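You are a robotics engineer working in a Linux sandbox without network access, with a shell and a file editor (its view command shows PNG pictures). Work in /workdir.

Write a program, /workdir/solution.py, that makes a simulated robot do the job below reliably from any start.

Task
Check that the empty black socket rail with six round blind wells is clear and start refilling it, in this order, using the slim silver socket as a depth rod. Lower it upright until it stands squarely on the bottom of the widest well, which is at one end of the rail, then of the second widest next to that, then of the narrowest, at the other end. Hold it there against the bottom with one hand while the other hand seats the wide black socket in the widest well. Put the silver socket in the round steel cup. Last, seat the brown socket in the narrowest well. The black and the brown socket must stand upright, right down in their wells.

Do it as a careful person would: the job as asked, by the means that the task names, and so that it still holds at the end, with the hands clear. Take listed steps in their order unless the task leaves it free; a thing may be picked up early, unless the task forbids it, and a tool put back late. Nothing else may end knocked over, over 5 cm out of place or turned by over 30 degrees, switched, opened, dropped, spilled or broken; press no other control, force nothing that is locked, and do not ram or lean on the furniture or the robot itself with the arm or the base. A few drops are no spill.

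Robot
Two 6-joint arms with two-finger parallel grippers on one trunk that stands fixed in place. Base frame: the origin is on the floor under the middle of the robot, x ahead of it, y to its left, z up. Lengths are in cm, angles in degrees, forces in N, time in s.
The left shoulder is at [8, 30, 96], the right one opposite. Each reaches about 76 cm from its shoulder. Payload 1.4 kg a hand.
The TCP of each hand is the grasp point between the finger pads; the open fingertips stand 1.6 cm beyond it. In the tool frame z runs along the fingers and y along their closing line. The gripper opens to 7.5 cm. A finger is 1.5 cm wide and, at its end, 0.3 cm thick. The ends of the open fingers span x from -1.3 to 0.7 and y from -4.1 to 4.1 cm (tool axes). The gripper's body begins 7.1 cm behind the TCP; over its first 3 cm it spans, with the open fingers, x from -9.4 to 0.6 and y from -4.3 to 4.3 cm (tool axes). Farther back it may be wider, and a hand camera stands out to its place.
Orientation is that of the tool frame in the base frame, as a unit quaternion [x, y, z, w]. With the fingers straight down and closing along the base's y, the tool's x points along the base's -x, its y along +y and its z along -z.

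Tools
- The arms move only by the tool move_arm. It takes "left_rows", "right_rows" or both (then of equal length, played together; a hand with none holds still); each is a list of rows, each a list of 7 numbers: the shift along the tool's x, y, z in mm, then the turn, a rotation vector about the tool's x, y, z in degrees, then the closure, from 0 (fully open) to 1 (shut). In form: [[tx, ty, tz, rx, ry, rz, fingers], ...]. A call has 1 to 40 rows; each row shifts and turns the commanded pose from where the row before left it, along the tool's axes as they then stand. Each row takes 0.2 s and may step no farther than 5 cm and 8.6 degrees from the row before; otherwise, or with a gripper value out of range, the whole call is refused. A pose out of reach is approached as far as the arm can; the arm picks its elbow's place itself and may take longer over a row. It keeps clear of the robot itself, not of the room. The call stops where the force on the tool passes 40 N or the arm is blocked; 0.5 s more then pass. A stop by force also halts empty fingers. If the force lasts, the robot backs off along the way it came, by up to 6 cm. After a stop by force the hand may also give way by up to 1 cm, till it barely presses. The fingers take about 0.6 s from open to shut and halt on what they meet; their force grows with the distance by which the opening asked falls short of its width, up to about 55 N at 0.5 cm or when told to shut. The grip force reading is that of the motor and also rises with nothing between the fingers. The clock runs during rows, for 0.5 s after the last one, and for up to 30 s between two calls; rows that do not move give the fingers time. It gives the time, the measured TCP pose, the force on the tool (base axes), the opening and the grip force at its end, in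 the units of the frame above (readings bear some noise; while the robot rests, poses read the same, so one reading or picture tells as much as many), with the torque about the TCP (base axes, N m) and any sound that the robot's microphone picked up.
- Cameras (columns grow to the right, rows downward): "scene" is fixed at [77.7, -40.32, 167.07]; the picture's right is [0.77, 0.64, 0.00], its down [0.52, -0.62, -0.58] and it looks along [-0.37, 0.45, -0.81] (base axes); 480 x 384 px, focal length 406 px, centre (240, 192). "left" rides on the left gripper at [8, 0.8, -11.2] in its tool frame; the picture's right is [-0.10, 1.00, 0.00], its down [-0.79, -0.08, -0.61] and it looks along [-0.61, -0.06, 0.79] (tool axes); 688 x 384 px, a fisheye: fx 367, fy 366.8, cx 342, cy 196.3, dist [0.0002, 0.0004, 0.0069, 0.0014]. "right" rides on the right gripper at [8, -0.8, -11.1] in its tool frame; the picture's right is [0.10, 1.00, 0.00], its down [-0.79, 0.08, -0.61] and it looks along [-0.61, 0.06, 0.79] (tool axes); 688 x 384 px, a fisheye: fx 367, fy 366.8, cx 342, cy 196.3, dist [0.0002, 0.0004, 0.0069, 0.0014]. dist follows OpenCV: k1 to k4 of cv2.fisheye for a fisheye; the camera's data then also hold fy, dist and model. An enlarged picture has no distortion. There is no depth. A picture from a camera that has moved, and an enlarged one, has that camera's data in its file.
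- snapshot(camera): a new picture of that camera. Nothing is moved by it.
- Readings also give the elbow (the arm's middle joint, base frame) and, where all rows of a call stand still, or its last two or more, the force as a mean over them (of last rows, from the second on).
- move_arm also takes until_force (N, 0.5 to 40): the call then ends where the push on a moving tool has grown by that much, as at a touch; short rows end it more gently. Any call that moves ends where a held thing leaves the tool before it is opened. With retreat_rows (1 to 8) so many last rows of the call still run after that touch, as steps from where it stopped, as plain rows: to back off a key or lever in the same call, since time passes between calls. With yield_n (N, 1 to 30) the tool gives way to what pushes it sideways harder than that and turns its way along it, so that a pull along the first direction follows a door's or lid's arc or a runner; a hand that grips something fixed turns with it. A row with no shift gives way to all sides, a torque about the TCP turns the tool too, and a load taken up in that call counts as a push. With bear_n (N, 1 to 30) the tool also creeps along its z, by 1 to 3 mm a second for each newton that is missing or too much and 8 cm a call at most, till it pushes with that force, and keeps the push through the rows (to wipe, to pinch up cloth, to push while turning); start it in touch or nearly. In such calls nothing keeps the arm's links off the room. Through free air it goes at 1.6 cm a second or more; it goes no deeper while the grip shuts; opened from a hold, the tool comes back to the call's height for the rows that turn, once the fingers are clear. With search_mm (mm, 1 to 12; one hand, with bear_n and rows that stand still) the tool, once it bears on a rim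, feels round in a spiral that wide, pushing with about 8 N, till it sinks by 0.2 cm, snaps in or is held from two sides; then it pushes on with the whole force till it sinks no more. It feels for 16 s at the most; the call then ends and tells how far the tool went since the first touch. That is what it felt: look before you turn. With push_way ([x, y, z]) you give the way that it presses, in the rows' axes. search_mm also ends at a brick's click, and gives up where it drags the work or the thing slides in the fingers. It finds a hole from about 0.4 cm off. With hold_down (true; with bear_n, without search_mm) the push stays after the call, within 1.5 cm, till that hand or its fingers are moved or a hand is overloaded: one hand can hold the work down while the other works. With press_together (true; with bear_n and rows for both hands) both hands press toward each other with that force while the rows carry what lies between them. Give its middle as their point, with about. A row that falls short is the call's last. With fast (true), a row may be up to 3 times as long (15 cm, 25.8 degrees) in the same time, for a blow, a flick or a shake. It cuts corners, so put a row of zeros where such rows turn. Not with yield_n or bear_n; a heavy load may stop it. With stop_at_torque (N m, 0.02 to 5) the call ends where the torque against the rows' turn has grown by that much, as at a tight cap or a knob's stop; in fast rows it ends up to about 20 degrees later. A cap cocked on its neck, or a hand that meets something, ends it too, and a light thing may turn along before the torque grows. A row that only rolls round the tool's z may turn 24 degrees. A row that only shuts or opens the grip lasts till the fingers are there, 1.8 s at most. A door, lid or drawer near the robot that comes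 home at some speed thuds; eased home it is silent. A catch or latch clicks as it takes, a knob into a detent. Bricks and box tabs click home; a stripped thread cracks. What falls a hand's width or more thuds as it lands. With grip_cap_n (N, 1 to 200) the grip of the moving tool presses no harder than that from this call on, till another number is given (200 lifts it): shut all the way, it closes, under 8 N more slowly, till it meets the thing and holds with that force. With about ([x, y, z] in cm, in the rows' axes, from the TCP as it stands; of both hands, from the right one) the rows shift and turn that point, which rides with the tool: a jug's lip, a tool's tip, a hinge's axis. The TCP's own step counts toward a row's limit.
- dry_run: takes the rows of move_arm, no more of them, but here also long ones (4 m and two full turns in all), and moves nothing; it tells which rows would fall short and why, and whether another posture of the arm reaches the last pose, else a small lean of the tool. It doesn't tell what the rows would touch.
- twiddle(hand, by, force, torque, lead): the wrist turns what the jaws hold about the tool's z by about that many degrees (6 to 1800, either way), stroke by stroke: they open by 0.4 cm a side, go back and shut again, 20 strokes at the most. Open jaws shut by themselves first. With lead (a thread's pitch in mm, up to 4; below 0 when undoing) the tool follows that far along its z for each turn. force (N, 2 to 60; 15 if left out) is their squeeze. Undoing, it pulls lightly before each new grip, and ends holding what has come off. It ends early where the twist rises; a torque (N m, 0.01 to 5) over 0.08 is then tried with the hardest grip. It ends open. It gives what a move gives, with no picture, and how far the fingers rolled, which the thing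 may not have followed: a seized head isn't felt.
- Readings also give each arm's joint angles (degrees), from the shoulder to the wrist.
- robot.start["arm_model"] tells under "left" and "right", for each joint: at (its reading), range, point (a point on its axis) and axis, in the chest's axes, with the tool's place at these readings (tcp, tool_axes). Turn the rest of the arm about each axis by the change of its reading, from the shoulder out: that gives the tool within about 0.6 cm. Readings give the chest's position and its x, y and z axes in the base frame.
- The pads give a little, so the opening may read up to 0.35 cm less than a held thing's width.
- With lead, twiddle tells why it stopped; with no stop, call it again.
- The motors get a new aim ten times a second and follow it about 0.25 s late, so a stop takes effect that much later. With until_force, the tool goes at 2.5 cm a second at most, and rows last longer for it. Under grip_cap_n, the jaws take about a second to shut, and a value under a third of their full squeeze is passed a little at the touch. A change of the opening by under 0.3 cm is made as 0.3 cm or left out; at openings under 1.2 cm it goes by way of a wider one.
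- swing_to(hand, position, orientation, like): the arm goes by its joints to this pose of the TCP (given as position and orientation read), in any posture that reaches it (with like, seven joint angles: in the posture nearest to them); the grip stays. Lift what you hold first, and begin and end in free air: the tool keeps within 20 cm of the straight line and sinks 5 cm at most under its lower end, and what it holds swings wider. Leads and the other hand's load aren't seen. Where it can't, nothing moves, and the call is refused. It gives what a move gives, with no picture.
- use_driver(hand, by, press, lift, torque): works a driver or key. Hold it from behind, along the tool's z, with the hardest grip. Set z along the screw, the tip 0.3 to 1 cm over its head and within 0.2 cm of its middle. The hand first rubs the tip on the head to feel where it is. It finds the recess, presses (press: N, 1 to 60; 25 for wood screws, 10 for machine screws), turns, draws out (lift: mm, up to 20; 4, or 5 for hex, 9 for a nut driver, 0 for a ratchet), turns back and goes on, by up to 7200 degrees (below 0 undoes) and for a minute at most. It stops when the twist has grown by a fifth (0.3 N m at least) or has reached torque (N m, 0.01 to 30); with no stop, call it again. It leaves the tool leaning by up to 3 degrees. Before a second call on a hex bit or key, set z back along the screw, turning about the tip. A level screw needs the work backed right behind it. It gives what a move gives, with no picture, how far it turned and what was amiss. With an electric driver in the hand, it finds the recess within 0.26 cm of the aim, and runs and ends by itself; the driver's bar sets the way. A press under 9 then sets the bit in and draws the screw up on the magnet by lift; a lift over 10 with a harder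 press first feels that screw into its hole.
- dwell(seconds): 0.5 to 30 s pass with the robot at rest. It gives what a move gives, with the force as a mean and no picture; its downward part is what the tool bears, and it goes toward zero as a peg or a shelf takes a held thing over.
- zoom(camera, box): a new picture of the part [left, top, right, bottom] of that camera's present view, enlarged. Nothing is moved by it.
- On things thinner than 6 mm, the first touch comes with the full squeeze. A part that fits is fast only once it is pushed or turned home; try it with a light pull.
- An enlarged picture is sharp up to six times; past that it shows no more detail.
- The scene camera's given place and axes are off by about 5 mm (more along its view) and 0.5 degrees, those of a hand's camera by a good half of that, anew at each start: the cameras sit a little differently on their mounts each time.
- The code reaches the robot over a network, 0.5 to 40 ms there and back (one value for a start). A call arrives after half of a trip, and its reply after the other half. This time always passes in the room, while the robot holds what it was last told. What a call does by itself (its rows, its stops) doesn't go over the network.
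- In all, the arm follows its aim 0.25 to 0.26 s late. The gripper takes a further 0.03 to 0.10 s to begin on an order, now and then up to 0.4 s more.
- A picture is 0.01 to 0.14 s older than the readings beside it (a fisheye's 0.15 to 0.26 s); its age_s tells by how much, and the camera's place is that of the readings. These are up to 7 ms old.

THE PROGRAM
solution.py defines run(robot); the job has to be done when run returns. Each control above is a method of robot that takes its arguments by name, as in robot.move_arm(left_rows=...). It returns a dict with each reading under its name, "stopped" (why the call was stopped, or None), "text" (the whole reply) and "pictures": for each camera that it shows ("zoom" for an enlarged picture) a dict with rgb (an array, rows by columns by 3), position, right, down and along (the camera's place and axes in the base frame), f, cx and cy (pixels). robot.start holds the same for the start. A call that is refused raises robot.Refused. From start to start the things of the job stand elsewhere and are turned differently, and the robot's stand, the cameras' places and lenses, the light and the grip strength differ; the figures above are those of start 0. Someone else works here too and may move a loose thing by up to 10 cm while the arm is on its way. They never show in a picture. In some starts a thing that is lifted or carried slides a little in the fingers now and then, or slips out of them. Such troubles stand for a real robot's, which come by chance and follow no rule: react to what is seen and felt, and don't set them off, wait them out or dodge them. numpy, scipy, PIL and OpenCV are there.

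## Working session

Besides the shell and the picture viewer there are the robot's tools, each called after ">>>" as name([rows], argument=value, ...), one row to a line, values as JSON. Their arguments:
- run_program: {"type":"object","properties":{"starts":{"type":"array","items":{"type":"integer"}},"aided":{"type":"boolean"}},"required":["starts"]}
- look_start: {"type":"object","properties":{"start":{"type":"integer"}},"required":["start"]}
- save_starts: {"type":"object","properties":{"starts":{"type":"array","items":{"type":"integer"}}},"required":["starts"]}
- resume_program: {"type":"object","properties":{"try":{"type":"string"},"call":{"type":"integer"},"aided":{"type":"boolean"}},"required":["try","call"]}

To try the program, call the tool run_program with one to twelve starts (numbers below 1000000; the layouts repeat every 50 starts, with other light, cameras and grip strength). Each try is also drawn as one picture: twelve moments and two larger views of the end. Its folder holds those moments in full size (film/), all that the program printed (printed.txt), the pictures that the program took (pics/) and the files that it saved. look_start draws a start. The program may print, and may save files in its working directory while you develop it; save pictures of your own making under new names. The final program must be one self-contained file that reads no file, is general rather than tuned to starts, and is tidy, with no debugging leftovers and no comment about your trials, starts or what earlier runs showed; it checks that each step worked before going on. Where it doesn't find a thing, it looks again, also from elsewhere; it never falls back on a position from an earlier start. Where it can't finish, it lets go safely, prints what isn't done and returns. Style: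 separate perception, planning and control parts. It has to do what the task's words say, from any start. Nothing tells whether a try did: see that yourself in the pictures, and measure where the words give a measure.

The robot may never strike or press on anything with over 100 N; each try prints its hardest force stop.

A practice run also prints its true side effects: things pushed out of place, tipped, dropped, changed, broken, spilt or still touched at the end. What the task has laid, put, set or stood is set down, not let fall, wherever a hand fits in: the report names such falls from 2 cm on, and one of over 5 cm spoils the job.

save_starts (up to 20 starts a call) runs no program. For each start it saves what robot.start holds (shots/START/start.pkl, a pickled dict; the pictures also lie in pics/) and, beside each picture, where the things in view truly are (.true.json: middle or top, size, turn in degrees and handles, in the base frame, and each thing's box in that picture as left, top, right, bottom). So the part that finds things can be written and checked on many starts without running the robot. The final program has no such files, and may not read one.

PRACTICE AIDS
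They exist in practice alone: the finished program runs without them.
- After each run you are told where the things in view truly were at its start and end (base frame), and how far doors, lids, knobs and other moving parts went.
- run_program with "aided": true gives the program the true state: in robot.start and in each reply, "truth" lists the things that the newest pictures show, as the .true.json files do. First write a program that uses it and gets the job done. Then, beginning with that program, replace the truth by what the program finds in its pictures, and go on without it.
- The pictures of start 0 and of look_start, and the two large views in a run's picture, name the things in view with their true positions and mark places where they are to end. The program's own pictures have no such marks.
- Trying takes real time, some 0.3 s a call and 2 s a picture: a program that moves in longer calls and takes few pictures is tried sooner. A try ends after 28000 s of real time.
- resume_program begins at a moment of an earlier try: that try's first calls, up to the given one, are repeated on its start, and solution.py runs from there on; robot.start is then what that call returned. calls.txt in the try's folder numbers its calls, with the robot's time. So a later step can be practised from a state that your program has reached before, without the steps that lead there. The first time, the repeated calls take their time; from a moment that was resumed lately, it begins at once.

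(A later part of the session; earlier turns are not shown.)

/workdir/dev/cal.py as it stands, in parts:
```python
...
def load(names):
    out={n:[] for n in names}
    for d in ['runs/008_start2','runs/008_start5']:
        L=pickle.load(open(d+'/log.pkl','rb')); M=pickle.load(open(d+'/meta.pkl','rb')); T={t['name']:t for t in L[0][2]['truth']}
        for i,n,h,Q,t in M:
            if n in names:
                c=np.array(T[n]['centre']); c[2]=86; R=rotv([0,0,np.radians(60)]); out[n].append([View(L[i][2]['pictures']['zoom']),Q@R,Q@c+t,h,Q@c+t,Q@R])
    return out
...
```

```bash
cd /workdir && cat dev/core.py dev/shapes_cal.py dev/cal2.py dev/explib.py dev/kin.py dev/mk.sh
```

```text
import sys,glob,pickle,time
import numpy as np, cv2
from collections import namedtuple
from scipy.ndimage import gaussian_filter1d
from scipy.spatial.transform import Rotation
np.set_printoptions(suppress=True,precision=2,linewidth=170)
for f in ['src/10_geometry.py','src/20_shapes.py','src/30_view.py','dev/shapes_cal.py']: exec(open('/workdir/'+f).read())
def cam_pose(pic): return Pose(pic['position'],Rotation.from_matrix(np.column_stack([pic['right'],pic['down'],pic['along']])).as_matrix())
def undist(pic,f=420,w=900,h=520):
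    if pic.get('model')!='fisheye': return pic
    x,y=np.meshgrid((np.arange(w)+.5-w/2)/f,(np.arange(h)+.5-h/2)/f); r=np.hypot(x,y); t=np.arctan(r); k=pic['dist']; g=t*(1+k[0]*t**2+k[1]*t**4+k[2]*t**6+k[3]*t**8)/r
    return {**pic,'model':None,'f':f,'cx':w/2,'cy':h/2,'rgb':cv2.remap(pic['rgb'],np.float32(pic['cx']-.5+pic['f']*x*g),np.float32(pic['cy']-.5+pic['fy']*y*g),cv2.INTER_CUBIC,borderMode=cv2.BORDER_REPLICATE)}
def draw(v,shape,pose,size=480,g=.6,flip=True,floor=-np.inf):
    c=v.contour(shape,pose,floor); u=c.pixels; m=(u.min(0)+u.max(0))/2; w=(u.max(0)-u.min(0)).max()/2*1.1+5; k=size/2/w
    im=cv2.warpAffine((255*(v.rgb/255)**g).astype(np.uint8),np.float32([[k,0,size/2-k*m[0]],[0,k,size/2-k*m[1]]]),(size,size),flags=cv2.INTER_CUBIC)
    for x in ((u-m)*k+size/2): cv2.circle(im,tuple((x*16).round().astype(int)),16,(0,255,0),-1,cv2.LINE_AA,4)
    return im[::-1,::-1] if flip else im
def sheet(ims,n,f='/workdir/dev/a.png'):
    ims=list(ims)+[ims[0]*0]*(-len(ims)%n); cv2.imwrite(f,np.vstack([np.hstack(ims[i:i+n]) for i in range(0,len(ims),n)])[...,::-1])
def calib(items,shape,keys,prior,its=6,minsc=.35):
    g=shape.g; g0=dict(g)
    for it in range(its):
        Hs=np.diag([prior.get(k,.15)**-2 for k in keys]); bs=-Hs@np.array([g[k]-g0[k] for k in keys]); scs=[]
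        for I in items:
            v,b=I[0],I[2]; m=refine(v,shape,b,I[1],reaches=(14,8,4) if it<2 else (6,3)); I[1]=m.pose; scs.append(m.score)
            if m.score<minsc: continue
            c=v.contour(shape,m.pose); off,st=v.edges_near(c,6); J=v.sensitivity(c,m.pose.p); sc=(0.6+0.008*v.pixels_per_cm(m.pose.p))*(2 if it<its/2 else 1)
            cl=1/(1+(off/sc)**2); j=(st*cl).argmax(1); ar=np.arange(len(j)); ww=c.weight*(st*cl**2)[ar,j]/sc**2; off=off[ar,j]
            eye=m.pose.inverse()@v.pose.p
            Jg=np.array([np.sum((v.project(m.pose@shape.fn(eye,{**g,k:g[k]+1e-4})[c.seen,:3])[0]-c.pixels)*c.normals,1)/1e-4 for k in keys]).T
            A=J.T@(J*ww[:,None])+np.linalg.inv(b.cov); B=J.T@(Jg*ww[:,None]); X=np.linalg.solve(A,B)
            Hs+=Jg.T@(Jg*ww[:,None])-B.T@X; bs+=Jg.T@(ww*off)-X.T@(J.T@(ww*off))
        d=np.linalg.solve(Hs,bs)
        for k,x in zip(keys,d): g[k]+=1.3*x
    print({k:round(float(x),3) for k,x in g.items()},np.mean(scs).round(3),np.array(scs))
class Par:
    def __init__(s,fn,g): s.fn,s.g=fn,dict(g)
    def edges(s,eye): return s.fn(eye,s.g)
def rail_edges(eye,g):
    S=[]; c=np.array([(1,1),(-1,1),(-1,-1),(1,-1)]); N=np.array([(0,1,0),(-1,0,0),(0,-1,0),(1,0,0)],float)
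    B=c*[g['L'],g['W']]; F=c*[g['Lb'],g['Wb']]
    front=[np.dot(N[i],eye-np.r_[c[i]*[10.05,2.05],0])>0 for i in range(4)]
    for i in range(4):
        j=(i+1)%4; n=N[i]; k,H=(60,g['Hs']) if i%2==0 else (12,g['He'])
        if front[i]: S.append(straight((*F[i],g['Z0']),(*F[j],g['Z0']),n-UP,k,1,.6)); S.append(straight((*B[i],H),(*B[j],H),n,k,0,.5))
        else: S.append(straight((*B[i],H),(*B[j],H),n+UP,k,1,1 if i%2==0 else .2))
        if front[i]!=front[i-1]: S.append(straight((*B[i],.45),(*B[i],2.0),n+N[i-1],10,1,1.5))
    for i in range(6): S.append(curved(np.array([g[f's{i}'],0,2.2]),g[f'r{i}'],0,np.pi,None,32,1,.7))
    return np.vstack(S)
RG={'L': 10.05, 'W': 2.021, 'Lb': 9.935, 'Wb': 1.932, 'Z0': -0.03, 'Hs': 2.1, 'He': 2.045, 's0': 8.0, 's1': 4.358, 's2': 0.913, 's3': -2.407, 's4': -5.534, 's5': -8.471, 'r0': 1.709, 'r1': 1.584, 'r2': 1.521, 'r3': 1.459, 'r4': 1.338, 'r5': 1.276}
def socket_edges(eye,g):
    a=np.arctan2(eye[1],eye[0]); s=g['pol']; h=g['h']; r=g['r']; ring=lambda z,rad,b,half,out,n,sg,w,l=GRAY: curved(z*UP,rad,b,half,out,n,sg,w,l)
    S=[flanks(eye,r,g['zm']+.05,h-.15,14,s,1),flanks(eye,g['r2'],.1,g['zm']-g['wm']-.05,12,s,1),ring(.03,g['rb'],a,1.25,-UP,16,s,1),ring(g['zt'],g['rt'],a+np.pi,1.25,UP,16,s,1),
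       ring(g['zh'],g['rh'],a,np.pi,None,24,1,.4),ring(g['zc'],r,a,1.25,-UP,16,0,.5),
       ring(g['zm'],r,a,1.25,UP,16,0,.5),ring(g['zm']-g['wm'],g['r2'],a,1.25,UP,16,0,.5),
       ring(g['zg']+g['wg'],g['r2'],a,1.25,UP,16,1,.5),ring(g['zg']-g['wg'],g['r2'],a,1.25,-UP,16,1,.5)]
    return np.vstack(S)
SG={'deep socket':dict(h=5,pol=0,r=.725,r2=.73,rb=.73,zt=4.97,rt=.70,zh=4.95,rh=.41,zc=4.9,zm=2.4,wm=.11,zg=.89,wg=.045),
    'wrench socket':dict(h=4,pol=1,r=1.105,r2=1.095,rb=1.09,zt=3.97,rt=1.055,zh=3.92,rh=.735,zc=3.9,zm=2.02,wm=.1,zg=.77,wg=.045),
    'impact socket':dict(h=3,pol=1,r=1.525,r2=1.52,rb=1.5,zt=2.97,rt=1.47,zh=2.92,rh=1.126,zc=2.9,zm=1.47,wm=.1,zg=.54,wg=.045)}
exec(open('dev/core.py').read()); sys.path.insert(0,'dev'); import fit0
D,G=pickle.load(open('dev/G.pkl','rb')); F=pickle.load(open('dev/F.pkl','rb'))
def item(v0,R,t): 
    p=Pose(t,R); return [View(undist(v0.pic),cam_pose(v0.pic)),p,Belief(p,spread(3,8),p.p)]
I=[item(*x[:3]) for x in D['socket rail']]+[item(*f[3:6]) for f in F if f[2]=='zoom']
rail=Par(rail_edges,RG)
for x in I: x[1]=refine(x[0],rail,x[2],reaches=(40,20,10,5),trials=100).pose
calib(I,rail,list(RG),dict(L=.001),its=10,minsc=.5)
Rr=turn([0,0,np.radians(60)])
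for (s,h,n,v0,R,t,sc,last) in F:
    if (s,h) not in((0,'left'),(1,'left'),(0,'right')): continue
    c=np.array([[58,0,86],[63,-5,86]][s]); v,p,b=item(v0,R,t); t0=time.time(); m=refine(v,rail,b,reaches=(14,8,4,3),trials=48); t0=time.time()-t0
    tool=Pose(last[h+'_position'],Rotation.from_quat(last[h+'_orientation']).as_matrix()); true=Pose(c,Rr)@m.pose.inverse()@tool
    print(s,h[0],n[0],f'{m.score:.2f} {m.share:.2f}',np.array(last[h+'_joint angles'])[[1,3,4,5]].round(),'dp',true.p-tool.p,'rot',np.degrees(turn_vector(tool.R.T@true.R)).round(1),'sd',np.degrees(np.sqrt(np.diag(m.cov)[3:])).max().round(2))
print(t0)
sheet([draw(x[0],rail,x[1],g=.5) for x in [I[i] for i in (3,4,9,11,16,23)]],3)
import pickle,time
import numpy as np, cv2
from scipy.spatial.transform import Rotation as Rot
class Rec:
    def __init__(s,robot):
        s.r=robot; s.last=robot.start; s.log=[('start',{},robot.start)]
    def call(s,name,**kw):
        o=getattr(s.r,name)(**kw); s.log.append((name,kw,o))
        if 'left_position' in o: s.last=o
        return o
    def save(s): pickle.dump(s.log,open('log.pkl','wb'))
    def pose(s,h): return np.array(s.last[h+'_position']),Rot.from_quat(s.last[h+'_orientation']).as_matrix()
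    def rows(s,p0,R0,p,R,g,step=3.,ang=7.):
        w=logr(R0.T@R); n=int(max(1,np.ceil(np.linalg.norm(p-p0)/step),np.ceil(np.degrees(np.linalg.norm(w))/ang)))
        return [[*map(float,10*(R0@rotv(w*i/n)).T@(p-p0)/n),*map(float,np.degrees(w)/n),g] for i in range(n)]
    def go(s,h,p,R,g=0.,step=3.,**kw):
        p0,R0=s.pose(h); p=np.array(p,float)
        o=s.call('move_arm',**{h+'_rows':s.rows(p0,R0,p,R,g,step)},**kw)
        p1,R1=s.pose(h)
        print(h,'err',(p1-p).round(2),np.degrees(logr(R1@R.T)).round(1),'F',o[h+'_ft_force'],'w',o[h+'_grip_width'],o['stopped'],'t',o['time'])
        return o
def proj(pic,P):
    d=np.asarray(P,float)-pic['position']; x,y,z=d@pic['right'],d@pic['down'],d@pic['along']
    if pic.get('model')=='fisheye':
        r=np.hypot(x,y); t=np.arctan2(r,z); k=pic['dist']; td=t*(1+k[0]*t**2+k[1]*t**4+k[2]*t**6+k[3]*t**8)
        return np.stack([pic['cx']+pic['f']*td*x/r,pic['cy']+pic['fy']*td*y/r],-1)
    return np.stack([pic['cx']+pic['f']*x/z,pic['cy']+pic.get('fy',pic['f'])*y/z],-1)
class Cmd:
    def __init__(s,r,h):
        s.r=r;s.h=h; s.p,s.R=r.pose(h); s.g=0.
    def to(s,p,R=None,g=None,step=3.,pr=True,hold=0,**kw):
        p=np.array(p,float); R=s.R if R is None else R
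        if g is not None: s.g=g
        rows=s.r.rows(s.p,s.R,p,R,s.g,step)+[[0,0,0,0,0,0,s.g]]*hold
        o=s.r.call('move_arm',**{s.h+'_rows':rows},**kw); s.p,s.R=p,R
        p1,R1=s.r.pose(s.h)
        if pr: print('cmd',p.round(2),'e',(p1-p).round(2),np.degrees(logr(R1@R.T)).round(1),'F',o[s.h+'_ft_force'],o['stopped'] or '')
        return o
import numpy as np
from scipy.spatial.transform import Rotation as Rot
def rotv(v):
    v=np.asarray(v,float); a=np.linalg.norm(v)
    if a<1e-12: return np.eye(3)
    k=v/a; K=np.array([[0,-k[2],k[1]],[k[2],0,-k[0]],[-k[1],k[0],0]])
    return np.eye(3)+np.sin(a)*K+(1-np.cos(a))*K@K
def logr(R): return Rot.from_matrix(R).as_rotvec()
def tool_R(heading,tilt):
    return rotv([0,0,np.radians(heading)])@rotv([0,-np.radians(tilt),0])@np.diag([-1.,1,-1])
class Kin:
    def __init__(s,start,side):
        m=start['arm_model'][side]; ax=np.array(start['chest axes']).T; c=np.array(start['chest position'])
        s.idx=[i for i,a in enumerate(m['axis']) if np.linalg.norm(a)>.5]
        s.at=np.array(m['at'])[s.idx]; s.rng=np.array(m['range'])[s.idx]
        s.pt=np.array(m['point'])[s.idx]@ax.T+c; a=np.array(m['axis'])[s.idx]@ax.T; s.ax=a/np.linalg.norm(a,axis=1)[:,None]
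        s.tcp=ax@np.array(m['tcp'])+c; s.R0=Rot.from_matrix(ax@np.array(m['tool_axes']).T).as_matrix()
    def fk(s,q):
        R=np.eye(3); t=np.zeros(3); P=[];A=[]
        for i in range(6):
            P.append(R@s.pt[i]+t); A.append(R@s.ax[i])
            Ri=rotv(s.ax[i]*np.radians(q[i]-s.at[i])); t=t+R@(s.pt[i]-Ri@s.pt[i]); R=R@Ri
        return R@s.tcp+t,R@s.R0,np.array(P),np.array(A)
    def ik(s,p,R,q=None,it=60):
        q=s.at.copy() if q is None else np.array(q,float)
        for _ in range(it):
            pp,RR,P,A=s.fk(q); e=np.r_[p-pp,20*logr(R@RR.T)]
            if np.linalg.norm(e)<.01: break
            J=np.vstack([np.cross(A,pp-P).T,20*A.T])
            d=np.degrees(np.linalg.solve(J.T@J+.3*np.eye(6),J.T@e)); d*=min(1,20/max(1e-9,abs(d).max()))
            q=np.clip(q+d,s.rng[:,0],s.rng[:,1])
        return q,np.linalg.norm(e)
if __name__=='__main__':
    import pickle
    st=pickle.load(open('shots/0/start.pkl','rb')); k=Kin(st,'right')
    print('max radial reach at z=90 (rows tilt, cols heading rel. to radial)')
    H=[0,15,30,45,60,75,90,105,120,135,150]
    print('     ',H)
    for tilt in [-60,-45,-30,-15,0,15,30,40,45,50,55,60,70]:
        row=[]
        for h in H:
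            best=0;q=None
            for r in np.arange(40,80,.5):
                q,e=k.ik(np.array([6+r,-30,90.]),tool_R(h,tilt),q)
                if e<.1: best=r;qb=q
            row.append(best)
        print(tilt,row)
#!/bin/bash
cd /workdir; (sed '/^if __name__/,$d' dev/kin.py; cat dev/explib.py; grep -v '^from kin' dev/fit0.py; cat $1) > solution.py
```

```bash
cd /workdir && cat dev/e3.py dev/e6.py; cat dev/fit0.py; cat dev/v10.py | head -50
```

```text
def run(robot):
    np.set_printoptions(suppress=True)
    r=Rec(robot); sc=robot.start['pictures']['scene']
    T={t['name']:t for t in robot.start['truth']}
    A={h:Cmd(r,h) for h in ('left','right')}; K={h:Kin(robot.start,h) for h in A}
    for h,a in A.items():
        a.to(a.p+(0,0,10),pr=False); a.to([30,a.p[1],100],tool_R(0,10),pr=False)
    c=np.array(T['socket rail']['centre'])
    u,v=proj(sc,c); r.call('zoom',camera='scene',box=[int(u-60),int(v-48),int(u+60),int(v+48)])
    for h,a in A.items():
        sh=np.array([6,30 if h=='left' else -30,0.]); home=(a.p.copy(),a.R.copy())
        d=c-sh; d[2]=0; rad=np.linalg.norm(d); d/=rad; hd=np.degrees(np.arctan2(d[1],d[0]))
        for (rr,z,tilt,dh) in [(40,97,0,0),(45,99,10,0),(50,97,20,10),(55,97,30,-10),(60,96,40,0),(64,95,50,0),(60,96,40,0),(56,95,45,25),(55,97,30,-10),(45,99,10,0)]:
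            p=sh+d*rr; p[2]=z
            a.to(p,tool_R(hd+dh,tilt),pr=False,hold=1)
            o=r.call('snapshot',camera=h); pic=o['pictures'][h]
            if tilt in (20,50):
                u,v=proj(pic,c); u=np.clip(u,172,688-172); v=np.clip(v,96,384-96)
                o=r.call('zoom',camera=h,box=[int(u-172),int(v-96),int(u+172),int(v+96)])
        a.to(*home,pr=False)
    print({k:(v if k!='rgb' else v.shape) for k,v in o['pictures'][h].items()})
    r.save()
class Servo:
    def __init__(s,r,h,K,d,fl):
        s.fl=fl
        s.r,s.h,s.K,s.d=r,h,K,np.array(d,float); s.s=np.zeros(6)
    def q(s): return np.array(s.r.last[s.h+'_joint angles'])[[0,1,3,4,5,6]]
    def step(s,p,R,fine):
        p0,R0=s.r.pose(s.h); q=s.q(); pf,Rf,P,A=s.K.fk(q); e=p-p0; w=logr(R@R0.T)
        if fine:
            J=np.vstack([np.cross(A,pf-P).T,A.T])*np.pi/180; W=np.r_[1/.02,1/.02,1/.02,[57.3/fine]*3]
            dq=np.linalg.lstsq(np.vstack([J*W[:,None],np.diag([1,3,1,1,1,1.])]),np.r_[e*W[:3],w*W[3:],np.zeros(6)],rcond=None)[0]
        else: dq=s.K.ik(pf+e,rotv(w)@Rf,q)[0]-q
        sn=s.s+(np.sign(dq)*s.d-s.s)*np.clip(abs(dq)/.15,0,1); sn[5]=0
        a=s.K.fk(q+s.s); b=s.K.fk(q+dq+sn)
        c=s.K.fk(q+dq+sn+[0,0,0,0,0,s.fl])
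        s.r.call('move_arm',**{s.h+'_rows':s.r.rows(a[0],a[1],c[0],c[1],0.)+s.r.rows(c[0],c[1],b[0],b[1],0.)})
        m=s.q()-q; s.s=np.clip(sn+dq-m,-s.d,s.d); s.s=np.where(abs(m)>.15,np.sign(m)*s.d,s.s)
        p0,R0=s.r.pose(s.h); return np.linalg.norm(p-p0),np.degrees(np.linalg.norm(logr(R@R0.T)))
def run(robot):
    np.set_printoptions(suppress=True,precision=2,linewidth=170)
    r=Rec(robot); h='right'; a=Cmd(r,h); K=Kin(robot.start,h)
    a.to(a.p+(0,0,10),pr=False); a.to([35,-25,100],tool_R(0,15),pr=False); p0=np.array([62,-10,97.]); R=tool_R(19,42); a.to(p0,R,pr=False)
    for d,fine,fl in (([0]*6,.6,1.5),([.08,.35,.1,.05,.1,0],.6,1.5),([.08,.35,.1,.05,.1,0],1.5,1.5),([.12,.5,.15,.1,.15,0],.6,1.5),([.08,.35,.1,.05,.1,0],.6,3),([.08,.35,.1,.05,.1,0],1.5,0)):
        S=Servo(r,h,K,d,fl); rng=np.random.default_rng(0); E=[]
        for k in range(7):
            p=p0+rng.uniform(-.4,.4,3); E.append([S.step(p,R,fine) for i in range(6)])
        E=np.array(E); print(d,fine,fl,'mean mm',10*E[...,0].mean(0),'max',10*E[...,0].max(0),'deg',E[:,-1,1].mean().round(2))
    r.save()
import numpy as np, cv2
from kin import rotv, logr
class View:
    def __init__(s,pic):
        s.pic=pic; A=np.column_stack([pic['right'],pic['down'],pic['along']]); u,_,vt=np.linalg.svd(A); s.R=u@vt; s.p=np.array(pic['position'],float)
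        s.rgb=pic['rgb'].astype(np.float32); s.gray=s.rgb.mean(2); s.h,s.w=s.gray.shape; s.f=pic['f']; s.mask=None
    def project(s,P):
        d=(P-s.p)@s.R; x,y,z=d[...,0],d[...,1],d[...,2]; pic=s.pic
        if pic.get('model')=='fisheye':
            r=np.hypot(x,y)+1e-9; t=np.arctan2(r,z); k=pic['dist']; g=t*(1+k[0]*t**2+k[1]*t**4+k[2]*t**6+k[3]*t**8)/r
        else: g=1/np.maximum(z,1e-3)
        return np.stack([pic['cx']+pic['f']*x*g,pic['cy']+pic.get('fy',pic['f'])*y*g],-1)-0.5
def line(a,b,out,pol,w,step=.3):
    a,b=np.array(a,float),np.array(b,float); n=max(2,int(np.linalg.norm(b-a)/step)); t=(np.arange(n)[:,None]+.5)/n
    T=(b-a)/np.linalg.norm(b-a)
    return np.hstack([a+(b-a)*t,np.tile(np.r_[T,out,pol,w],(n,1))])
def arc(c,r,a0,a1,pol,w,n):
    a=a0+(a1-a0)*(np.arange(n)+.5)/n; o=np.stack([np.cos(a),np.sin(a),0*a],1)
    return np.hstack([c+r*o,np.stack([-np.sin(a),np.cos(a),0*a],1),o,np.tile([pol,w],(n,1))])
RG=dict(L0=10.05,L1=10.05,W=2.05,H=2.2,Hs=2.2,s0=7.98,s1=4.39,s2=1.0,s3=-2.3,s4=-5.45,s5=-8.42,r0=1.75,r1=1.6,r2=1.5,r3=1.45,r4=1.38,r5=1.3)
def rail(eye,g=RG):
    W,H=g['W'],g['Hs']; S=[]
    c=[(g['L0'],W),(-g['L1'],W),(-g['L1'],-W),(g['L0'],-W)]; N=[(0,1,0),(-1,0,0),(0,-1,0),(1,0,0)]
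    front=[np.dot(N[i],eye-np.r_[c[i],0])>0 for i in range(4)]
    for i in range(4):
        a,b=c[i],c[(i+1)%4]; n=np.array(N[i],float); st=(20 if i%2==0 else 4)/(60.5 if i%2==0 else 12.5)*np.linalg.norm(np.subtract(a,b))/(20 if i%2==0 else 4)
        if front[i]: S.append(line((*a,0),(*b,0),n+(0,0,-1),1,1,st)); S.append(line((*a,H),(*b,H),n,0,.3,st))
        else: S.append(line((*a,H),(*b,H),n+(0,0,1),1,1,st))
        if front[i]!=front[i-1]: S.append(line((*a,0),(*a,H),n+N[i-1],1,1,H/8.5))
    for i in range(6): S.append(arc(np.array([g[f's{i}'],0,g['H']]),g[f'r{i}'],0,2*np.pi,1,.6,32))
    return np.vstack(S)
def outline(view,model,R,t):
    S=model((view.p-t)@R); P=S[:,:3]@R.T+t; u=view.project(P)
    T=view.project(P+.01*S[:,3:6]@R.T)-u; T/=np.linalg.norm(T,axis=1)[:,None]+1e-12; n=np.stack([-T[:,1],T[:,0]],1)
    n*=np.where(np.sum((view.project(P+.01*S[:,6:9]@R.T)-u)*n,1)<0,-1,1)[:,None]
    ok=(u>3).all(1)&(u[:,0]<view.w-4)&(u[:,1]<view.h-4)
    if view.mask is not None: ok[ok]=view.mask[u[ok,1].round().astype(int),u[ok,0].round().astype(int)]==0
    return P,u,n,S[:,9],S[:,10]*ok
def edges(view,u,n,pol,reach,sig=1.):
    k=np.arange(-reach-4,reach+5,dtype=np.float32); T=np.stack([n[:,1],-n[:,0]],1); prof=0
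    for a in (-2,-1,0,1,2):
        q=(u[:,None]+n[:,None]*k[None,:,None]+a*T[:,None]).astype(np.float32)
        prof=prof+cv2.remap(view.gray,q[...,0],q[...,1],cv2.INTER_LINEAR,borderMode=cv2.BORDER_REPLICATE)/5
    x=np.arange(-3,4); gk=np.exp(-x**2/2/sig**2); dk=x*gk/np.sum(x*x*gk)
    g=cv2.filter2D(prof,-1,dk[None].astype(np.float32))[:,3:-3]; m=cv2.filter2D(prof,-1,(gk/gk.sum())[None].astype(np.float32))[:,3:-3]
    g=np.where(pol[:,None]==0,abs(g),g*pol[:,None]); a,b,c=g[:,:-2],g[:,1:-1],g[:,2:]
    peak=(b>a)&(b>=c)&(b>0); off=k[4:-4]+np.where(peak,.5*(a-c)/np.minimum(a-2*b+c,-1e-6),0)
    st=b/(.5+.02*m[:,1:-1]); st=np.where(peak,st**2/(1+st**2)*(1+.15*np.log1p(np.maximum(st,0))),0)
    return off,st
def jac(view,P,u,n,t):
    J=np.empty((len(P),6))
    for i in range(3):
        e=np.eye(3)[i]; J[:,i]=np.sum((view.project(P+1e-4*e)-u)*n,1)/1e-4; J[:,3+i]=np.sum((view.project(P+1e-5*np.cross(e,P-t))-u)*n,1)/1e-5
    return J
def refine(view,model,R,t,sp=2.,sr=.1,reaches=(12,8,5,3,2),full=False):
    R0,t0=R,t; W0=np.diag([sp**-2]*3+[sr**-2]*3)
    for reach in reaches:
        P,u,n,pol,w=outline(view,model,R,t); ok=w>0
        if ok.sum()<10: return R,t,0
        P,u,n,pol,w=P[ok],u[ok],n[ok],pol[ok],w[ok]
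        off,st=edges(view,u,n,pol,reach); J=jac(view,P,u,n,t); d=np.zeros(6); x0=np.r_[t-t0,logr(R@R0.T)]; ar=np.arange(len(P))
        for s in np.geomspace(reach*.6,max(.7,reach*.2),5):
            res=off-(J@d)[:,None]; q=st/(1+(res/s)**2); j=q.argmax(1); ww=w*q[ar,j]/(1+(res[ar,j]/s)**2)/s**2/4
            d=np.linalg.solve(J.T@(J*ww[:,None])+W0,J.T@(ww*off[ar,j])-W0@x0)
        t=t+d[:3]; R=rotv(d[3:])@R
    res=off-(J@d)[:,None]; q=(st*np.exp(-(res/1.)**2/2)).max(1); sc=np.sum(w*q)/w.sum()
    if full: return ok,J,off[ar,j],ww
    return R,t,sc
def coarse(view,model,R,t,span,top=6):
    P,u,n,pol,w=outline(view,model,R,t); k=max(1.,view.f/np.linalg.norm(t-view.p)*.12)
    g=cv2.GaussianBlur(cv2.resize(np.log(view.gray+20),None,fx=1/k,fy=1/k,interpolation=cv2.INTER_AREA),(0,0),1.)
    G=np.dstack([cv2.Sobel(g,-1,1,0),cv2.Sobel(g,-1,0,1)])/8; G/=np.linalg.norm(G,axis=2,keepdims=True)+.03
    m=int(span*view.f/k); G=np.pad(G,((m+2,m+2),(m+2,m+2),(0,0))); out=[]
    ray=(t-view.p)/np.linalg.norm(t-view.p)
    for roll in (-.08,-.04,0,.04,.08):
        for sc in (.94,1,1.06):
            R1=rotv(ray*roll)@R; t1=view.p+(t-view.p)*sc; P,u,n,pol,w=outline(view,model,R1,t1); A=np.zeros((2*m+1,2*m+1),np.float32)
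            for (x,y),ni,p,wi in zip(((u+.5)/k-.5).round().astype(int)+2,n.astype(np.float32),pol,w):
                if wi>0 and p: A+=wi*p*(G[y:y+2*m+1,x:x+2*m+1]@ni)
            y,x=np.unravel_index(A.argmax(),A.shape); dv=view.R@np.array([x-m,y-m,0])*k/view.f
            Q=rotv(np.cross(view.R[:,2],dv)); out.append((A.max(),Q@R1,view.p+Q@(t1-view.p)))
    out.sort(key=lambda a:-a[0]); return out[:top]
def locate(view,model,R,t,span=.2):
    return max((refine(view,model,R1,t1) for _,R1,t1 in coarse(view,model,R,t,span)),key=lambda a:a[2])
def draw(view,model,R,t,im=None,g=.6):
    if im is None: im=(255*(view.rgb/255)**g).astype(np.uint8)
    P,u,n,pol,w=outline(view,model,R,t)
    for (x,y),wi in zip(u,w):
        if wi>0: im[int(round(y)),int(round(x))]=(0,255,0)
    return im
def seg(a,b,out,pol,w,n):
    a,b=np.array(a,float),np.array(b,float); t=(np.arange(n)[:,None]+.5)/n
    return np.hstack([a+(b-a)*t,np.tile(np.r_[(b-a)/np.linalg.norm(b-a),out,pol,w],(n,1))])
RG=dict(L=10.05,W=2.05,Lb=9.95,Wb=1.95,Z0=0.,Hs=2.15,He=2.1,s0=7.98,s1=4.39,s2=1.0,s3=-2.3,s4=-5.45,s5=-8.42,r0=1.75,r1=1.6,r2=1.5,r3=1.45,r4=1.38,r5=1.3)
def rail(eye,g=RG):
    S=[]; c=np.array([(1,1),(-1,1),(-1,-1),(1,-1)]); N=np.array([(0,1,0),(-1,0,0),(0,-1,0),(1,0,0)],float)
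    B=c*[g['L'],g['W']]; F=c*[g['Lb'],g['Wb']]
    front=[np.dot(N[i],eye-np.r_[c[i]*[10.05,2.05],0])>0 for i in range(4)]
    for i in range(4):
        j=(i+1)%4; n=N[i]; k,H=(60,g['Hs']) if i%2==0 else (12,g['He'])
        if front[i]: S.append(seg((*F[i],g['Z0']),(*F[j],g['Z0']),n+(0,0,-1),1,.7,k)); S.append(seg((*B[i],H),(*B[j],H),n,0,.4,k))
        else: S.append(seg((*B[i],H),(*B[j],H),n+(0,0,1),1,1 if i%2==0 else .3,k))
        if front[i]!=front[i-1]: S.append(seg((*B[i],.45),(*B[i],2.05),n+N[i-1],1,1,10))
    for i in range(6): S.append(arc(np.array([g[f's{i}'],0,2.2]),g[f'r{i}'],0,2*np.pi,1,.6,32))
    return np.vstack(S)
SG={'deep socket':dict(r=.72,r2=.70,rt=.68,zt=4.97,rh=.42,zh=4.95,zm=2.25,zg=.9,wg=.04,zb=.03,rb=.68,pol=0),
    'wrench socket':dict(r=1.1,r2=1.07,rt=1.05,zt=3.97,rh=.74,zh=3.92,zm=1.8,zg=.7,wg=.04,zb=.03,rb=1.05,pol=1),
    'impact socket':dict(r=1.5,r2=1.47,rt=1.45,zt=2.97,rh=1.12,zh=2.9,zm=1.35,zg=.55,wg=.04,zb=.03,rb=1.45,pol=1)}
def ring(z,r,a0,a1,pol,w,n,out=None):
    S=arc(np.array([0,0,z]),r,a0,a1,pol,w,n)
    if out is not None: S[:,6:9]=out
    return S
def socket(eye,g):
    a=np.arctan2(eye[1],eye[0]); S=[]; pol=g['pol']; up=np.array([0,0,1.])
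    for r,z0,z1,n in ((g['r'],g['zm']+.1,g['zt']-.1,16),(g['r2'],.1,g['zm']-.1,14)):
        b=np.arccos(min(1,r/np.hypot(*eye[:2])))
        for s in (-1,1):
            o=np.array([np.cos(a+s*b),np.sin(a+s*b),0]); S.append(seg(o*r+z0*up,o*r+z1*up,o,pol,1,n))
    S.append(ring(g['zt'],g['rt'],a+1.9,a+2*np.pi-1.9,pol,1,18,up))
    S.append(ring(g['zb'],g['rb'],a-1.25,a+1.25,pol,1,18,-up))
    S.append(ring(g['zh'],g['rh'],a,a+2*np.pi,1,.4,24))
    S.append(ring(g['zg']+g['wg'],g['r2'],a-1.2,a+1.2,1,.5,16,up)); S.append(ring(g['zg']-g['wg'],g['r2'],a-1.2,a+1.2,1,.5,16,-up))
    S.append(ring(g['zm'],g['r'],a-1.2,a+1.2,0,.3,16,up))
    return np.vstack(S)
CG=dict(r=5.,ri=4.8,rw=4.95,zt=4.97,zi=4.97,zb=.05,rb=5.)
def cup(eye,g=CG):
    a=np.arctan2(eye[1],eye[0]); up=np.array([0,0,1.]); b=np.arccos(min(1,5/np.hypot(*eye[:2])))
    S=[ring(g['zt'],g['r'],a+1.7,a+2*np.pi-1.7,1,1,50),ring(g['zi'],g['ri'],a-1.5,a+1.5,1,1,50),ring(g['zb'],g['rb'],a-b+.1,a+b-.1,0,.5,40,-up)]
    for s in (-1,1):
        o=np.array([np.cos(a+s*b),np.sin(a+s*b),0]); S.append(seg(o*g['rw']+.4*up,o*g['rw']+4.7*up,o,0,.7,16))
    return np.vstack(S)
import sys,glob; sys.path.insert(0,'dev')
from kin import *; from explib import *
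np.set_printoptions(suppress=True,precision=2,linewidth=170,sign=' ',floatmode='fixed')
for f,n in (('runs/010_start1',5),('runs/011_start1',6)):
    L=pickle.load(open(f+'/log.pkl','rb'))[4:]; P=np.array([o['right_position'] for _,_,o in L]).reshape(n,7,6,3)
    rng=np.random.default_rng(0); T=np.array([[62,-10,97.]+rng.uniform(-.4,.4,3) for k in range(7)])
    E=10*(P-T[None,:,None])@rotv([0,0,np.radians(19)])
    for e in E: print('rms radial,side,z: it1',np.sqrt((e[:,0]**2).mean(0)),'it2',np.sqrt((e[:,1]**2).mean(0)),'later',np.sqrt((e[:,2:]**2).mean((0,1))))
```

View /workdir/start0/pics/000_scene.png

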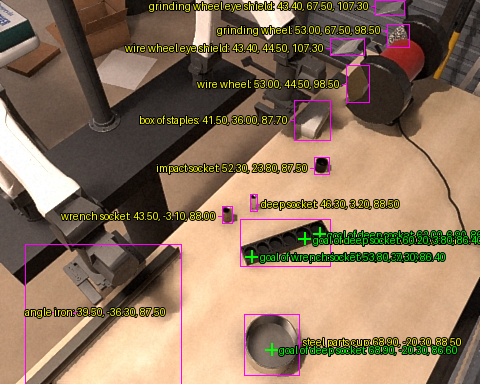

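```bash
cd /workdir && cat dev/e4.py; ls runs/007_start5 runs/007_start5/pics | head -60; cat > dev/lay.py <<'E'
import json,glob,numpy as np
def layout(s):
    T={}
    for c in ('left','right','scene'):
        d=json.load(open(f'/workdir/shots/{s}/pics/000_{c}.true.json'))
        d=d if isinstance(d,list) else d.get('things',d)
        for t in d: T[t['name']]=t
    return T
if __name__=='__main__':
    print(json.dumps(layout(0))[:2500])
    need=lambda r:np.interp(r+1,[45,52,59,63.5,65.5,67.5,69.5,71,74],[0,15,30,40,45,50,55,60,70])
    for s in range(40):
        T=layout(s); g=lambda n:np.array(T[n]['centre'][:2]) if n in T else np.full(2,np.nan)
        c=g('socket rail'); u=np.array([.5,.866]); L=lambda p:need(np.linalg.norm(p-[6,30])); R=lambda p:need(np.linalg.norm(p-[6,-30]))
        print(s,c,'L0 %2.0f L1 %2.0f Lsil %2.0f Lblk %2.0f| R0 %2.0f R1 %2.0f R5 %2.0f Rsil %2.0f Rbr %2.0f Rcup %2.0f| L5 %2.0f Lbr %2.0f'%(L(c+8*u),L(c+4.3*u),L(g('deep socket')),L(g('impact socket')),R(c+8*u),R(c+4.3*u),R(c-8.5*u),R(g('deep socket')),R(g('wrench socket')),need(np.linalg.norm(g('steel parts cup')-[6,-30])-3),L(c-8.5*u),L(g('wrench socket'))),*[(g(n)-c).round().astype(int) for n in ('deep socket','impact socket','wrench socket')])
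E
python3 dev/lay.py
```

```text
def run(robot):
    np.set_printoptions(suppress=True)
    r=Rec(robot); sc=robot.start['pictures']['scene']
    T={t['name']:t for t in robot.start['truth']}
    A={h:Cmd(r,h) for h in ('left','right')}
    for h,a in A.items():
        a.to(a.p+(0,0,10),pr=False); a.to([30,a.p[1],100],tool_R(0,10),pr=False)
    c0=np.array(T['socket rail']['centre'])-(0,0,1.1); Rr=rotv([0,0,np.radians(60)]); meta=[]
    for n in ['impact socket','deep socket','wrench socket','steel parts cup']:
        u,v=proj(sc,T[n]['centre']); w=45 if 'cup' in n else 30; r.call('zoom',camera='scene',box=[int(u-w),int(v-w*.8),int(u+w),int(v+w*.8)]); meta.append((len(r.log)-1,n,'scene',np.eye(3),np.zeros(3)))
    for h,names in (('left',['socket rail','impact socket','deep socket']),('right',['socket rail','wrench socket','deep socket','steel parts cup'])):
        a=A[h]; home=(a.p.copy(),a.R.copy()); dp=np.zeros(3); Qt=np.eye(3)
        for n in names:
            c=np.array(T[n]['centre'])
            if n=='socket rail': c=c+Rr@[5 if h=='left' else -7,0,0]
            sh=np.array([6,30 if h=='left' else -30,0.]); d=c-sh; d[2]=0; rad=np.linalg.norm(d); d/=rad; hd=np.degrees(np.arctan2(d[1],d[0]))
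            for (back,z,tilt) in [(3,97,max(0,(rad-3-43)*2.3)),(0,94,min(52,max(35,(rad-43)*2.4)))]:
                if tilt>55: back+=5; tilt=50
                if 'cup' in n: back+=4; z+=1
                p=c-d*back; p[2]=z; p=p-dp
                a.to(p+(0,0,2),tool_R(hd,tilt),pr=False); a.to(p,pr=False,hold=1)
                pic=r.call('snapshot',camera=h)['pictures'][h]; pr,Rt=r.pose(h)
                if n=='socket rail':
                    R,t,s=locate(View(pic),rail,Rr,c0); Q=Rr@R.T; dp=c0+Q@(pr-t)-pr; Qt=Rt.T@Q@Rt; print(h,s,dp)
                Q=Rt@Qt@Rt.T
                for X,w in ([(c0+Rr@[x,0,1],4) for x in (-8,8)]+[(c0+(0,0,1),11)] if n=='socket rail' else [(c,7 if 'cup' in n else 4.)]):
                    Xr=pr+Q.T@(X-pr-dp); u,v=proj(pic,Xr); w=w*367/np.linalg.norm(Xr-pic['position'])
                    b=[int(max(0,u-w)),int(max(0,v-w)),int(min(688,u+w)),int(min(384,v+w))]
                    try: r.call('zoom',camera=h,box=b); meta.append((len(r.log)-1,n,h,Q.T,pr-Q.T@(pr+dp)))
                    except robot.Refused as e: print(b,e)
                a.to(p+(0,0,2),pr=False)
        a.to(*home,pr=False)
    r.save(); pickle.dump(meta,open('meta.pkl','wb'))
runs/007_start5:
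calls.txt
film
film.png
log.pkl
pics
printed.txt
solution.py

runs/007_start5/pics:
000_left.json
000_left.png
000_right.json
000_right.png
000_scene.json
000_scene.png
008_left.json
008_left.png
012_left.json
012_left.png
017_left.json
017_left.png
021_left.json
021_left.png
026_left.json
026_left.png
030_left.json
030_left.png
036_left.json
036_left.png
039_left.json
039_left.png
041_left.json
041_left.png
043_left.json
043_left.png
046_left.json
046_left.png
048_left.json
048_left.png
050_left.json
050_left.png
051_zoom.json
051_zoom.png
056_right.json
056_right.png
061_right.json
061_right.png
065_right.json
065_right.png
070_right.json
070_right.png
075_right.json
075_right.png
079_right.json
079_right.png
084_right.json
084_right.png
088_right.json
088_right.png
{"deep socket": {"name": "deep socket", "centre": [46.3, 3.2, 88.5], "size": [1.5, 1.5, 5.0], "yaw": -65.0, "tilt": 0, "foot_top_z": [86.0, 91.0], "box": [250, 194, 257, 211]}, "21 mm well of the 14 to 21 mm rail": {"name": "21 mm well of the 14 to 21 mm rail", "top": [62.0, 6.9, 86.4], "size": [3.5, 3.5], "yaw": -120.0}, "19 mm well of the 14 to 21 mm rail": {"name": "19 mm well of the 14 to 21 mm rail", "top": [60.2, 3.8, 86.4], "size": [3.2, 3.2], "yaw": -120.0}, "14 mm well of the 14 to 21 mm rail": {"name": "14 mm well of the 14 to 21 mm rail", "top": [53.8, -7.3, 86.4], "size": [2.6, 2.6], "yaw": -120.0}, "impact socket": {"name": "impact socket", "centre": [52.3, 23.8, 87.5], "size": [3.2, 3.0, 3.0], "yaw": 153.0, "tilt": 0, "foot_top_z": [86.0, 89.0], "box": [314, 157, 329, 174]}, "steel parts cup": {"name": "steel parts cup", "centre": [68.9, -20.3, 88.5], "size": [10.0, 10.0, 5.0], "yaw": 89.0, "tilt": 0, "foot_top_z": [86.0, 91.0], "box": [244, 314, 299, 375]}, "wrench socket": {"name": "wrench socket",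 "centre": [43.5, -3.1, 88.0], "size": [2.3, 2.2, 4.0], "yaw": 81.0, "tilt": 0, "foot_top_z": [86.0, 90.0], "box": [222, 206, 232, 223]}, "angle iron": {"name": "angle iron", "centre": [39.5, -36.3, 87.5], "size": [39.5, 3.6, 3.0], "yaw": -90.0, "tilt": 0, "foot_top_z": [86.0, 89.0], "box": [25, 244, 181, 384]}, "box of staples": {"name": "box of staples", "centre": [41.5, 36.0, 87.7], "size": [11.0, 6.0, 3.5], "yaw": -80.0, "tilt": 0, "foot_top_z": [86.0, 89.5], "box": [294, 100, 330, 140]}, "wire wheel eye shield": {"name": "wire wheel eye shield", "centre": [43.4, 44.5, 107.3], "handles": [[41.0, 44.5, 105.8]], "moves": "turns", "axis": [0.0, 1.0, 0.0], "pivot": [47.0, 44.5, 109.5], "now": -0.0, "shut_open": [0.0, 70.0], "box": [330, 38, 364, 55]}, "wire wheel": {"name": "wire wheel", "centre": [53.0, 44.5, 98.5], "moves": "turns", "axis": [0.0, -1.0, 0.0], "pivot": [53.0, 44.5, 98.5], "now": 0.0, "shut_open": [0.0, 360.0], "box": [346, 65, 369, 102]}, "tape measure": {"name": "tape measure", "centre": [53.9, -46.8, 89.5], "size": [7.2, 3.6, 7.0], "yaw": -50.0, "tilt": 0, "foot_top_z": [86.0, 93.0]}, "grinder switch": {"name": "grinder switch", "centre": [46.1, 56.0, 89.6], "handles": [[45.8, 56.0, 89.4]], "moves": "turns", "axis": [0.0, 1.0, 0.0], "pivot": [47.5, 56.0, 90.2], "now": -0.0, "shut_open": [0.0, 50.0]}, "socket rail": {"name": "socket rail", "centre": [58.0, 0.0, 87.1], "size": [20.1, 4.1, 2.2], "yaw": -120.0, "tilt": 0, "foot_top_
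0 [58.  0.] L0 36 L1 35 Lsil  9 Lblk  6| R0 51 R1 43 R5 19 Rsil 18 Rbr  5 Rcup 36| L5 36 Lbr 13 [-12   3] [-6 24] [-14  -3]
1 [63. -5.] L0 52 L1 51 Lsil  3 Lblk 38| R0 56 R1 48 R5 25 Rsil 16 Rbr  7 Rcup 60| L5 53 Lbr 39 [-19  10] [ 2 18] [-13  -9]
2 [58.  5.] L0 32 L1 30 Lsil  0 Lblk 13| R0 60 R1 50 R5 24 Rsil  7 Rbr  3 Rcup  0| L5 29 Lbr 11 [-18  -2] [-2 20] [-16  -8]
3 [58. -5.] L0 40 L1 40 Lsil  8 Lblk  0| R0 45 R1 37 R5 15 Rsil  4 Rbr 13 Rcup  4| L5 43 Lbr 66 [-16   4] [-19   8] [ -3 -17]
4 [63. -5.] L0 52 L1 51 Lsil 11 Lblk 20| R0 56 R1 48 R5 25 Rsil 13 Rbr  9 Rcup 13| L5 53 Lbr 32 [-18   6] [-8 15] [-13  -5]
5 [58.  0.] L0 36 L1 35 Lsil  8 Lblk 24| R0 51 R1 43 R5 19 Rsil 11 Rbr 23 Rcup 47| L5 36 Lbr 70 [-14   1] [ 3 23] [  2 -20]
6 [53.  0.] L0 26 L1 25 Lsil  9 Lblk  0| R0 41 R1 34 R5  9 Rsil  0 Rbr  0 Rcup 12| L5 27 Lbr 30 [-15  -6] [-14  22] [-11 -16]
7 [63.  5.] L0 43 L1 41 Lsil  5 Lblk  0| R0 70 R1 62 R5 33 Rsil 36 Rbr  4 Rcup 66| L5 39 Lbr 27 [-14   8] [-15  26] [-16 -14]
8 [63.  0.] L0 47 L1 46 Lsil 15 Lblk 16| R0 64 R1 54 R5 29 Rsil 12 Rbr  4 Rcup 58| L5 45 Lbr 70 [-17  -1] [-8 16] [-11 -27]
9 [53.  0.] L0 26 L1 25 Lsil 16 Lblk  0| R0 41 R1 34 R5  9 Rsil  0 Rbr 20 Rcup  0| L5 27 Lbr 55 [-13  -9] [-11   5] [  4 -16]
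10 [63.  5.] L0 43 L1 41 Lsil  9 Lblk  0| R0 70 R1 62 R5 33 Rsil 27 Rbr 12 Rcup 29| L5 39 Lbr 10 [-14   2] [-18   9] [-18  -4]
11 [63.  0.] L0 47 L1 46 Lsil 25 Lblk  1| R0 64 R1 54 R5 29 Rsil 20 Rbr  2 Rcup 41| L5 45 Lbr 54 [-12  -2] [-15  16] [-13 -22]
12 [58. 10.] L0 29 L1 27 Lsil  0 Lblk  0| R0 70 R1 59 R5 30 Rsil 13 Rbr  6 Rcup 23| L5 24 Lbr 49 [-17  -4] [-18   8] [ -7 -28]
13 [58. -5.] L0 40 L1 40 Lsil 15 Lblk  0| R0 45 R1 37 R5 15 Rsil  0 Rbr  0 Rcup 32| L5 43 Lbr 28 [-20  -5] [-20  20] [-17 -10]
14 [63.  0.] L0 47 L1 46 Lsil 22 Lblk 34| R0 64 R1 54 R5 29 Rsil 19 Rbr 31 Rcup 11| L5 45 Lbr 70 [-13  -1] [ 1 15] [  0 -19]
15 [58.  0.] L0 36 L1 35 Lsil 13 Lblk  0| R0 51 R1 43 R5 19 Rsil 42 Rbr  0 Rcup 31| L5 36 Lbr 26 [-5 12] [-14  16] [-15 -12]
16 [58. 10.] L0 29 L1 27 Lsil  0 Lblk  0| R0 70 R1 59 R5 30 Rsil 19 Rbr 35 Rcup 25| L5 24 Lbr 50 [-14  -3] [-18  11] [  3 -17]
17 [63. -5.] L0 52 L1 51 Lsil 33 Lblk 28| R0 56 R1 48 R5 25 Rsil  1 Rbr  0 Rcup 31| L5 53 Lbr 70 [-16  -8] [-4 13] [-13 -24]
18 [58.  0.] L0 36 L1 35 Lsil  0 Lblk 26| R0 51 R1 43 R5 19 Rsil 15 Rbr  0 Rcup 20| L5 36 Lbr 21 [-18   8] [ 3 19] [-14  -8]
19 [63.  0.] L0 47 L1 46 Lsil 11 Lblk 43| R0 64 R1 54 R5 29 Rsil 20 Rbr  4 Rcup 44| L5 45 Lbr 59 [-16   3] [ 5 16] [-12 -23]
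20 [63.  5.] L0 43 L1 41 Lsil 20 Lblk 36| R0 70 R1 62 R5 33 Rsil 27 Rbr  4 Rcup 14| L5 39 Lbr 45 [-11  -2] [ 3 18] [-13 -22]
21 [58.  0.] L0 36 L1 35 Lsil  7 Lblk 11| R0 51 R1 43 R5 19 Rsil  0 Rbr  0 Rcup 30| L5 36 Lbr 42 [-18  -2] [-6 13] [-11 -19]
22 [58.  5.] L0 32 L1 30 Lsil  0 Lblk  0| R0 60 R1 50 R5 24 Rsil 36 Rbr 21 Rcup 21| L5 29 Lbr 12 [-12  11] [-18  14] [-10  -1]
23 [63.  0.] L0 47 L1 46 Lsil 11 Lblk  0| R0 64 R1 54 R5 29 Rsil 13 Rbr  7 Rcup 42| L5 45 Lbr 32 [-18   1] [-20  23] [-14 -10]
24 [63.  5.] L0 43 L1 41 Lsil 11 Lblk  1| R0 70 R1 62 R5 33 Rsil  6 Rbr 42 Rcup 42| L5 39 Lbr 64 [-20  -7] [-13  18] [  3 -14]
25 [53.  5.] L0 22 L1 20 Lsil  0 Lblk  0| R0 49 R1 40 R5 15 Rsil 10 Rbr  0 Rcup 15| L5 21 Lbr 44 [-13   0] [-19  16] [ -8 -26]
26 [53.  5.] L0 22 L1 20 Lsil  0 Lblk  7| R0 49 R1 40 R5 15 Rsil 22 Rbr  0 Rcup 22| L5 21 Lbr 35 [-10   4] [-1 13] [ -8 -21]
27 [68. 10.] L0 52 L1 49 Lsil 12 Lblk  5| R0 70 R1 70 R5 50 Rsil 31 Rbr 37 Rcup 30| L5 44 Lbr 47 [-17  -2] [-16  17] [ -6 -15]
28 [58.  0.] L0 36 L1 35 Lsil 28 Lblk  0| R0 51 R1 43 R5 19 Rsil  3 Rbr  0 Rcup  8| L5 36 Lbr 43 [-11 -10] [-14   9] [-13 -20]
29 [63.  0.] L0 47 L1 46 Lsil 10 Lblk 43| R0 64 R1 54 R5 29 Rsil 33 Rbr  9 Rcup 69| L5 45 Lbr 28 [-13  10] [ 6 18] [-14  -8]
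30 [58.  0.] L0 36 L1 35 Lsil  2 Lblk  0| R0 51 R1 43 R5 19 Rsil 11 Rbr  0 Rcup  1| L5 36 Lbr 34 [-16   3] [-15  18] [-12 -14]
31 [63.  5.] L0 43 L1 41 Lsil  4 Lblk  3| R0 70 R1 62 R5 33 Rsil 19 Rbr 40 Rcup 42| L5 39 Lbr 58 [-18   1] [-12  26] [  2 -12]
32 [63. -5.] L0 52 L1 51 Lsil 17 Lblk 10| R0 56 R1 48 R5 25 Rsil  0 Rbr  4 Rcup 33| L5 53 Lbr 62 [-20  -1] [-11  20] [-11 -19]
33 [53.  0.] L0 26 L1 25 Lsil  0 Lblk  0| R0 41 R1 34 R5  9 Rsil 27 Rbr  0 Rcup 28| L5 27 Lbr 10 [-10  13] [-8 26] [-13  -5]
34 [58.  0.] L0 36 L1 35 Lsil  0 Lblk  0| R0 51 R1 43 R5 19 Rsil 12 Rbr  1 Rcup 18| L5 36 Lbr  9 [-18   6] [-9 20] [-17  -3]
35 [58.  0.] L0 36 L1 35 Lsil 10 Lblk  0| R0 51 R1 43 R5 19 Rsil  0 Rbr  0 Rcup  4| L5 36 Lbr 55 [-18  -5] [-20  16] [-14 -26]
36 [63. 15.] L0 38 L1 35 Lsil  0 Lblk  1| R0 70 R1 70 R5 46 Rsil 30 Rbr 32 Rcup 29| L5 28 Lbr 14 [-20   0] [-13   7] [-12  -7]
37 [58.  0.] L0 36 L1 35 Lsil  7 Lblk  0| R0 51 R1 43 R5 19 Rsil 24 Rbr 19 Rcup 24| L5 36 Lbr 56 [-11   7] [-14  14] [ -1 -16]
38 [58.  5.] L0 32 L1 30 Lsil 20 Lblk  0| R0 60 R1 50 R5 24 Rsil  4 Rbr 24 Rcup 10| L5 29 Lbr 44 [-13 -11] [-19  11] [ -1 -14]
39 [58.  5.] L0 32 L1 30 Lsil 12 Lblk  5| R0 60 R1 50 R5 24 Rsil 23 Rbr  1 Rcup 16| L5 29 Lbr 17 [-10   0] [-6 21] [-15 -11]
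```

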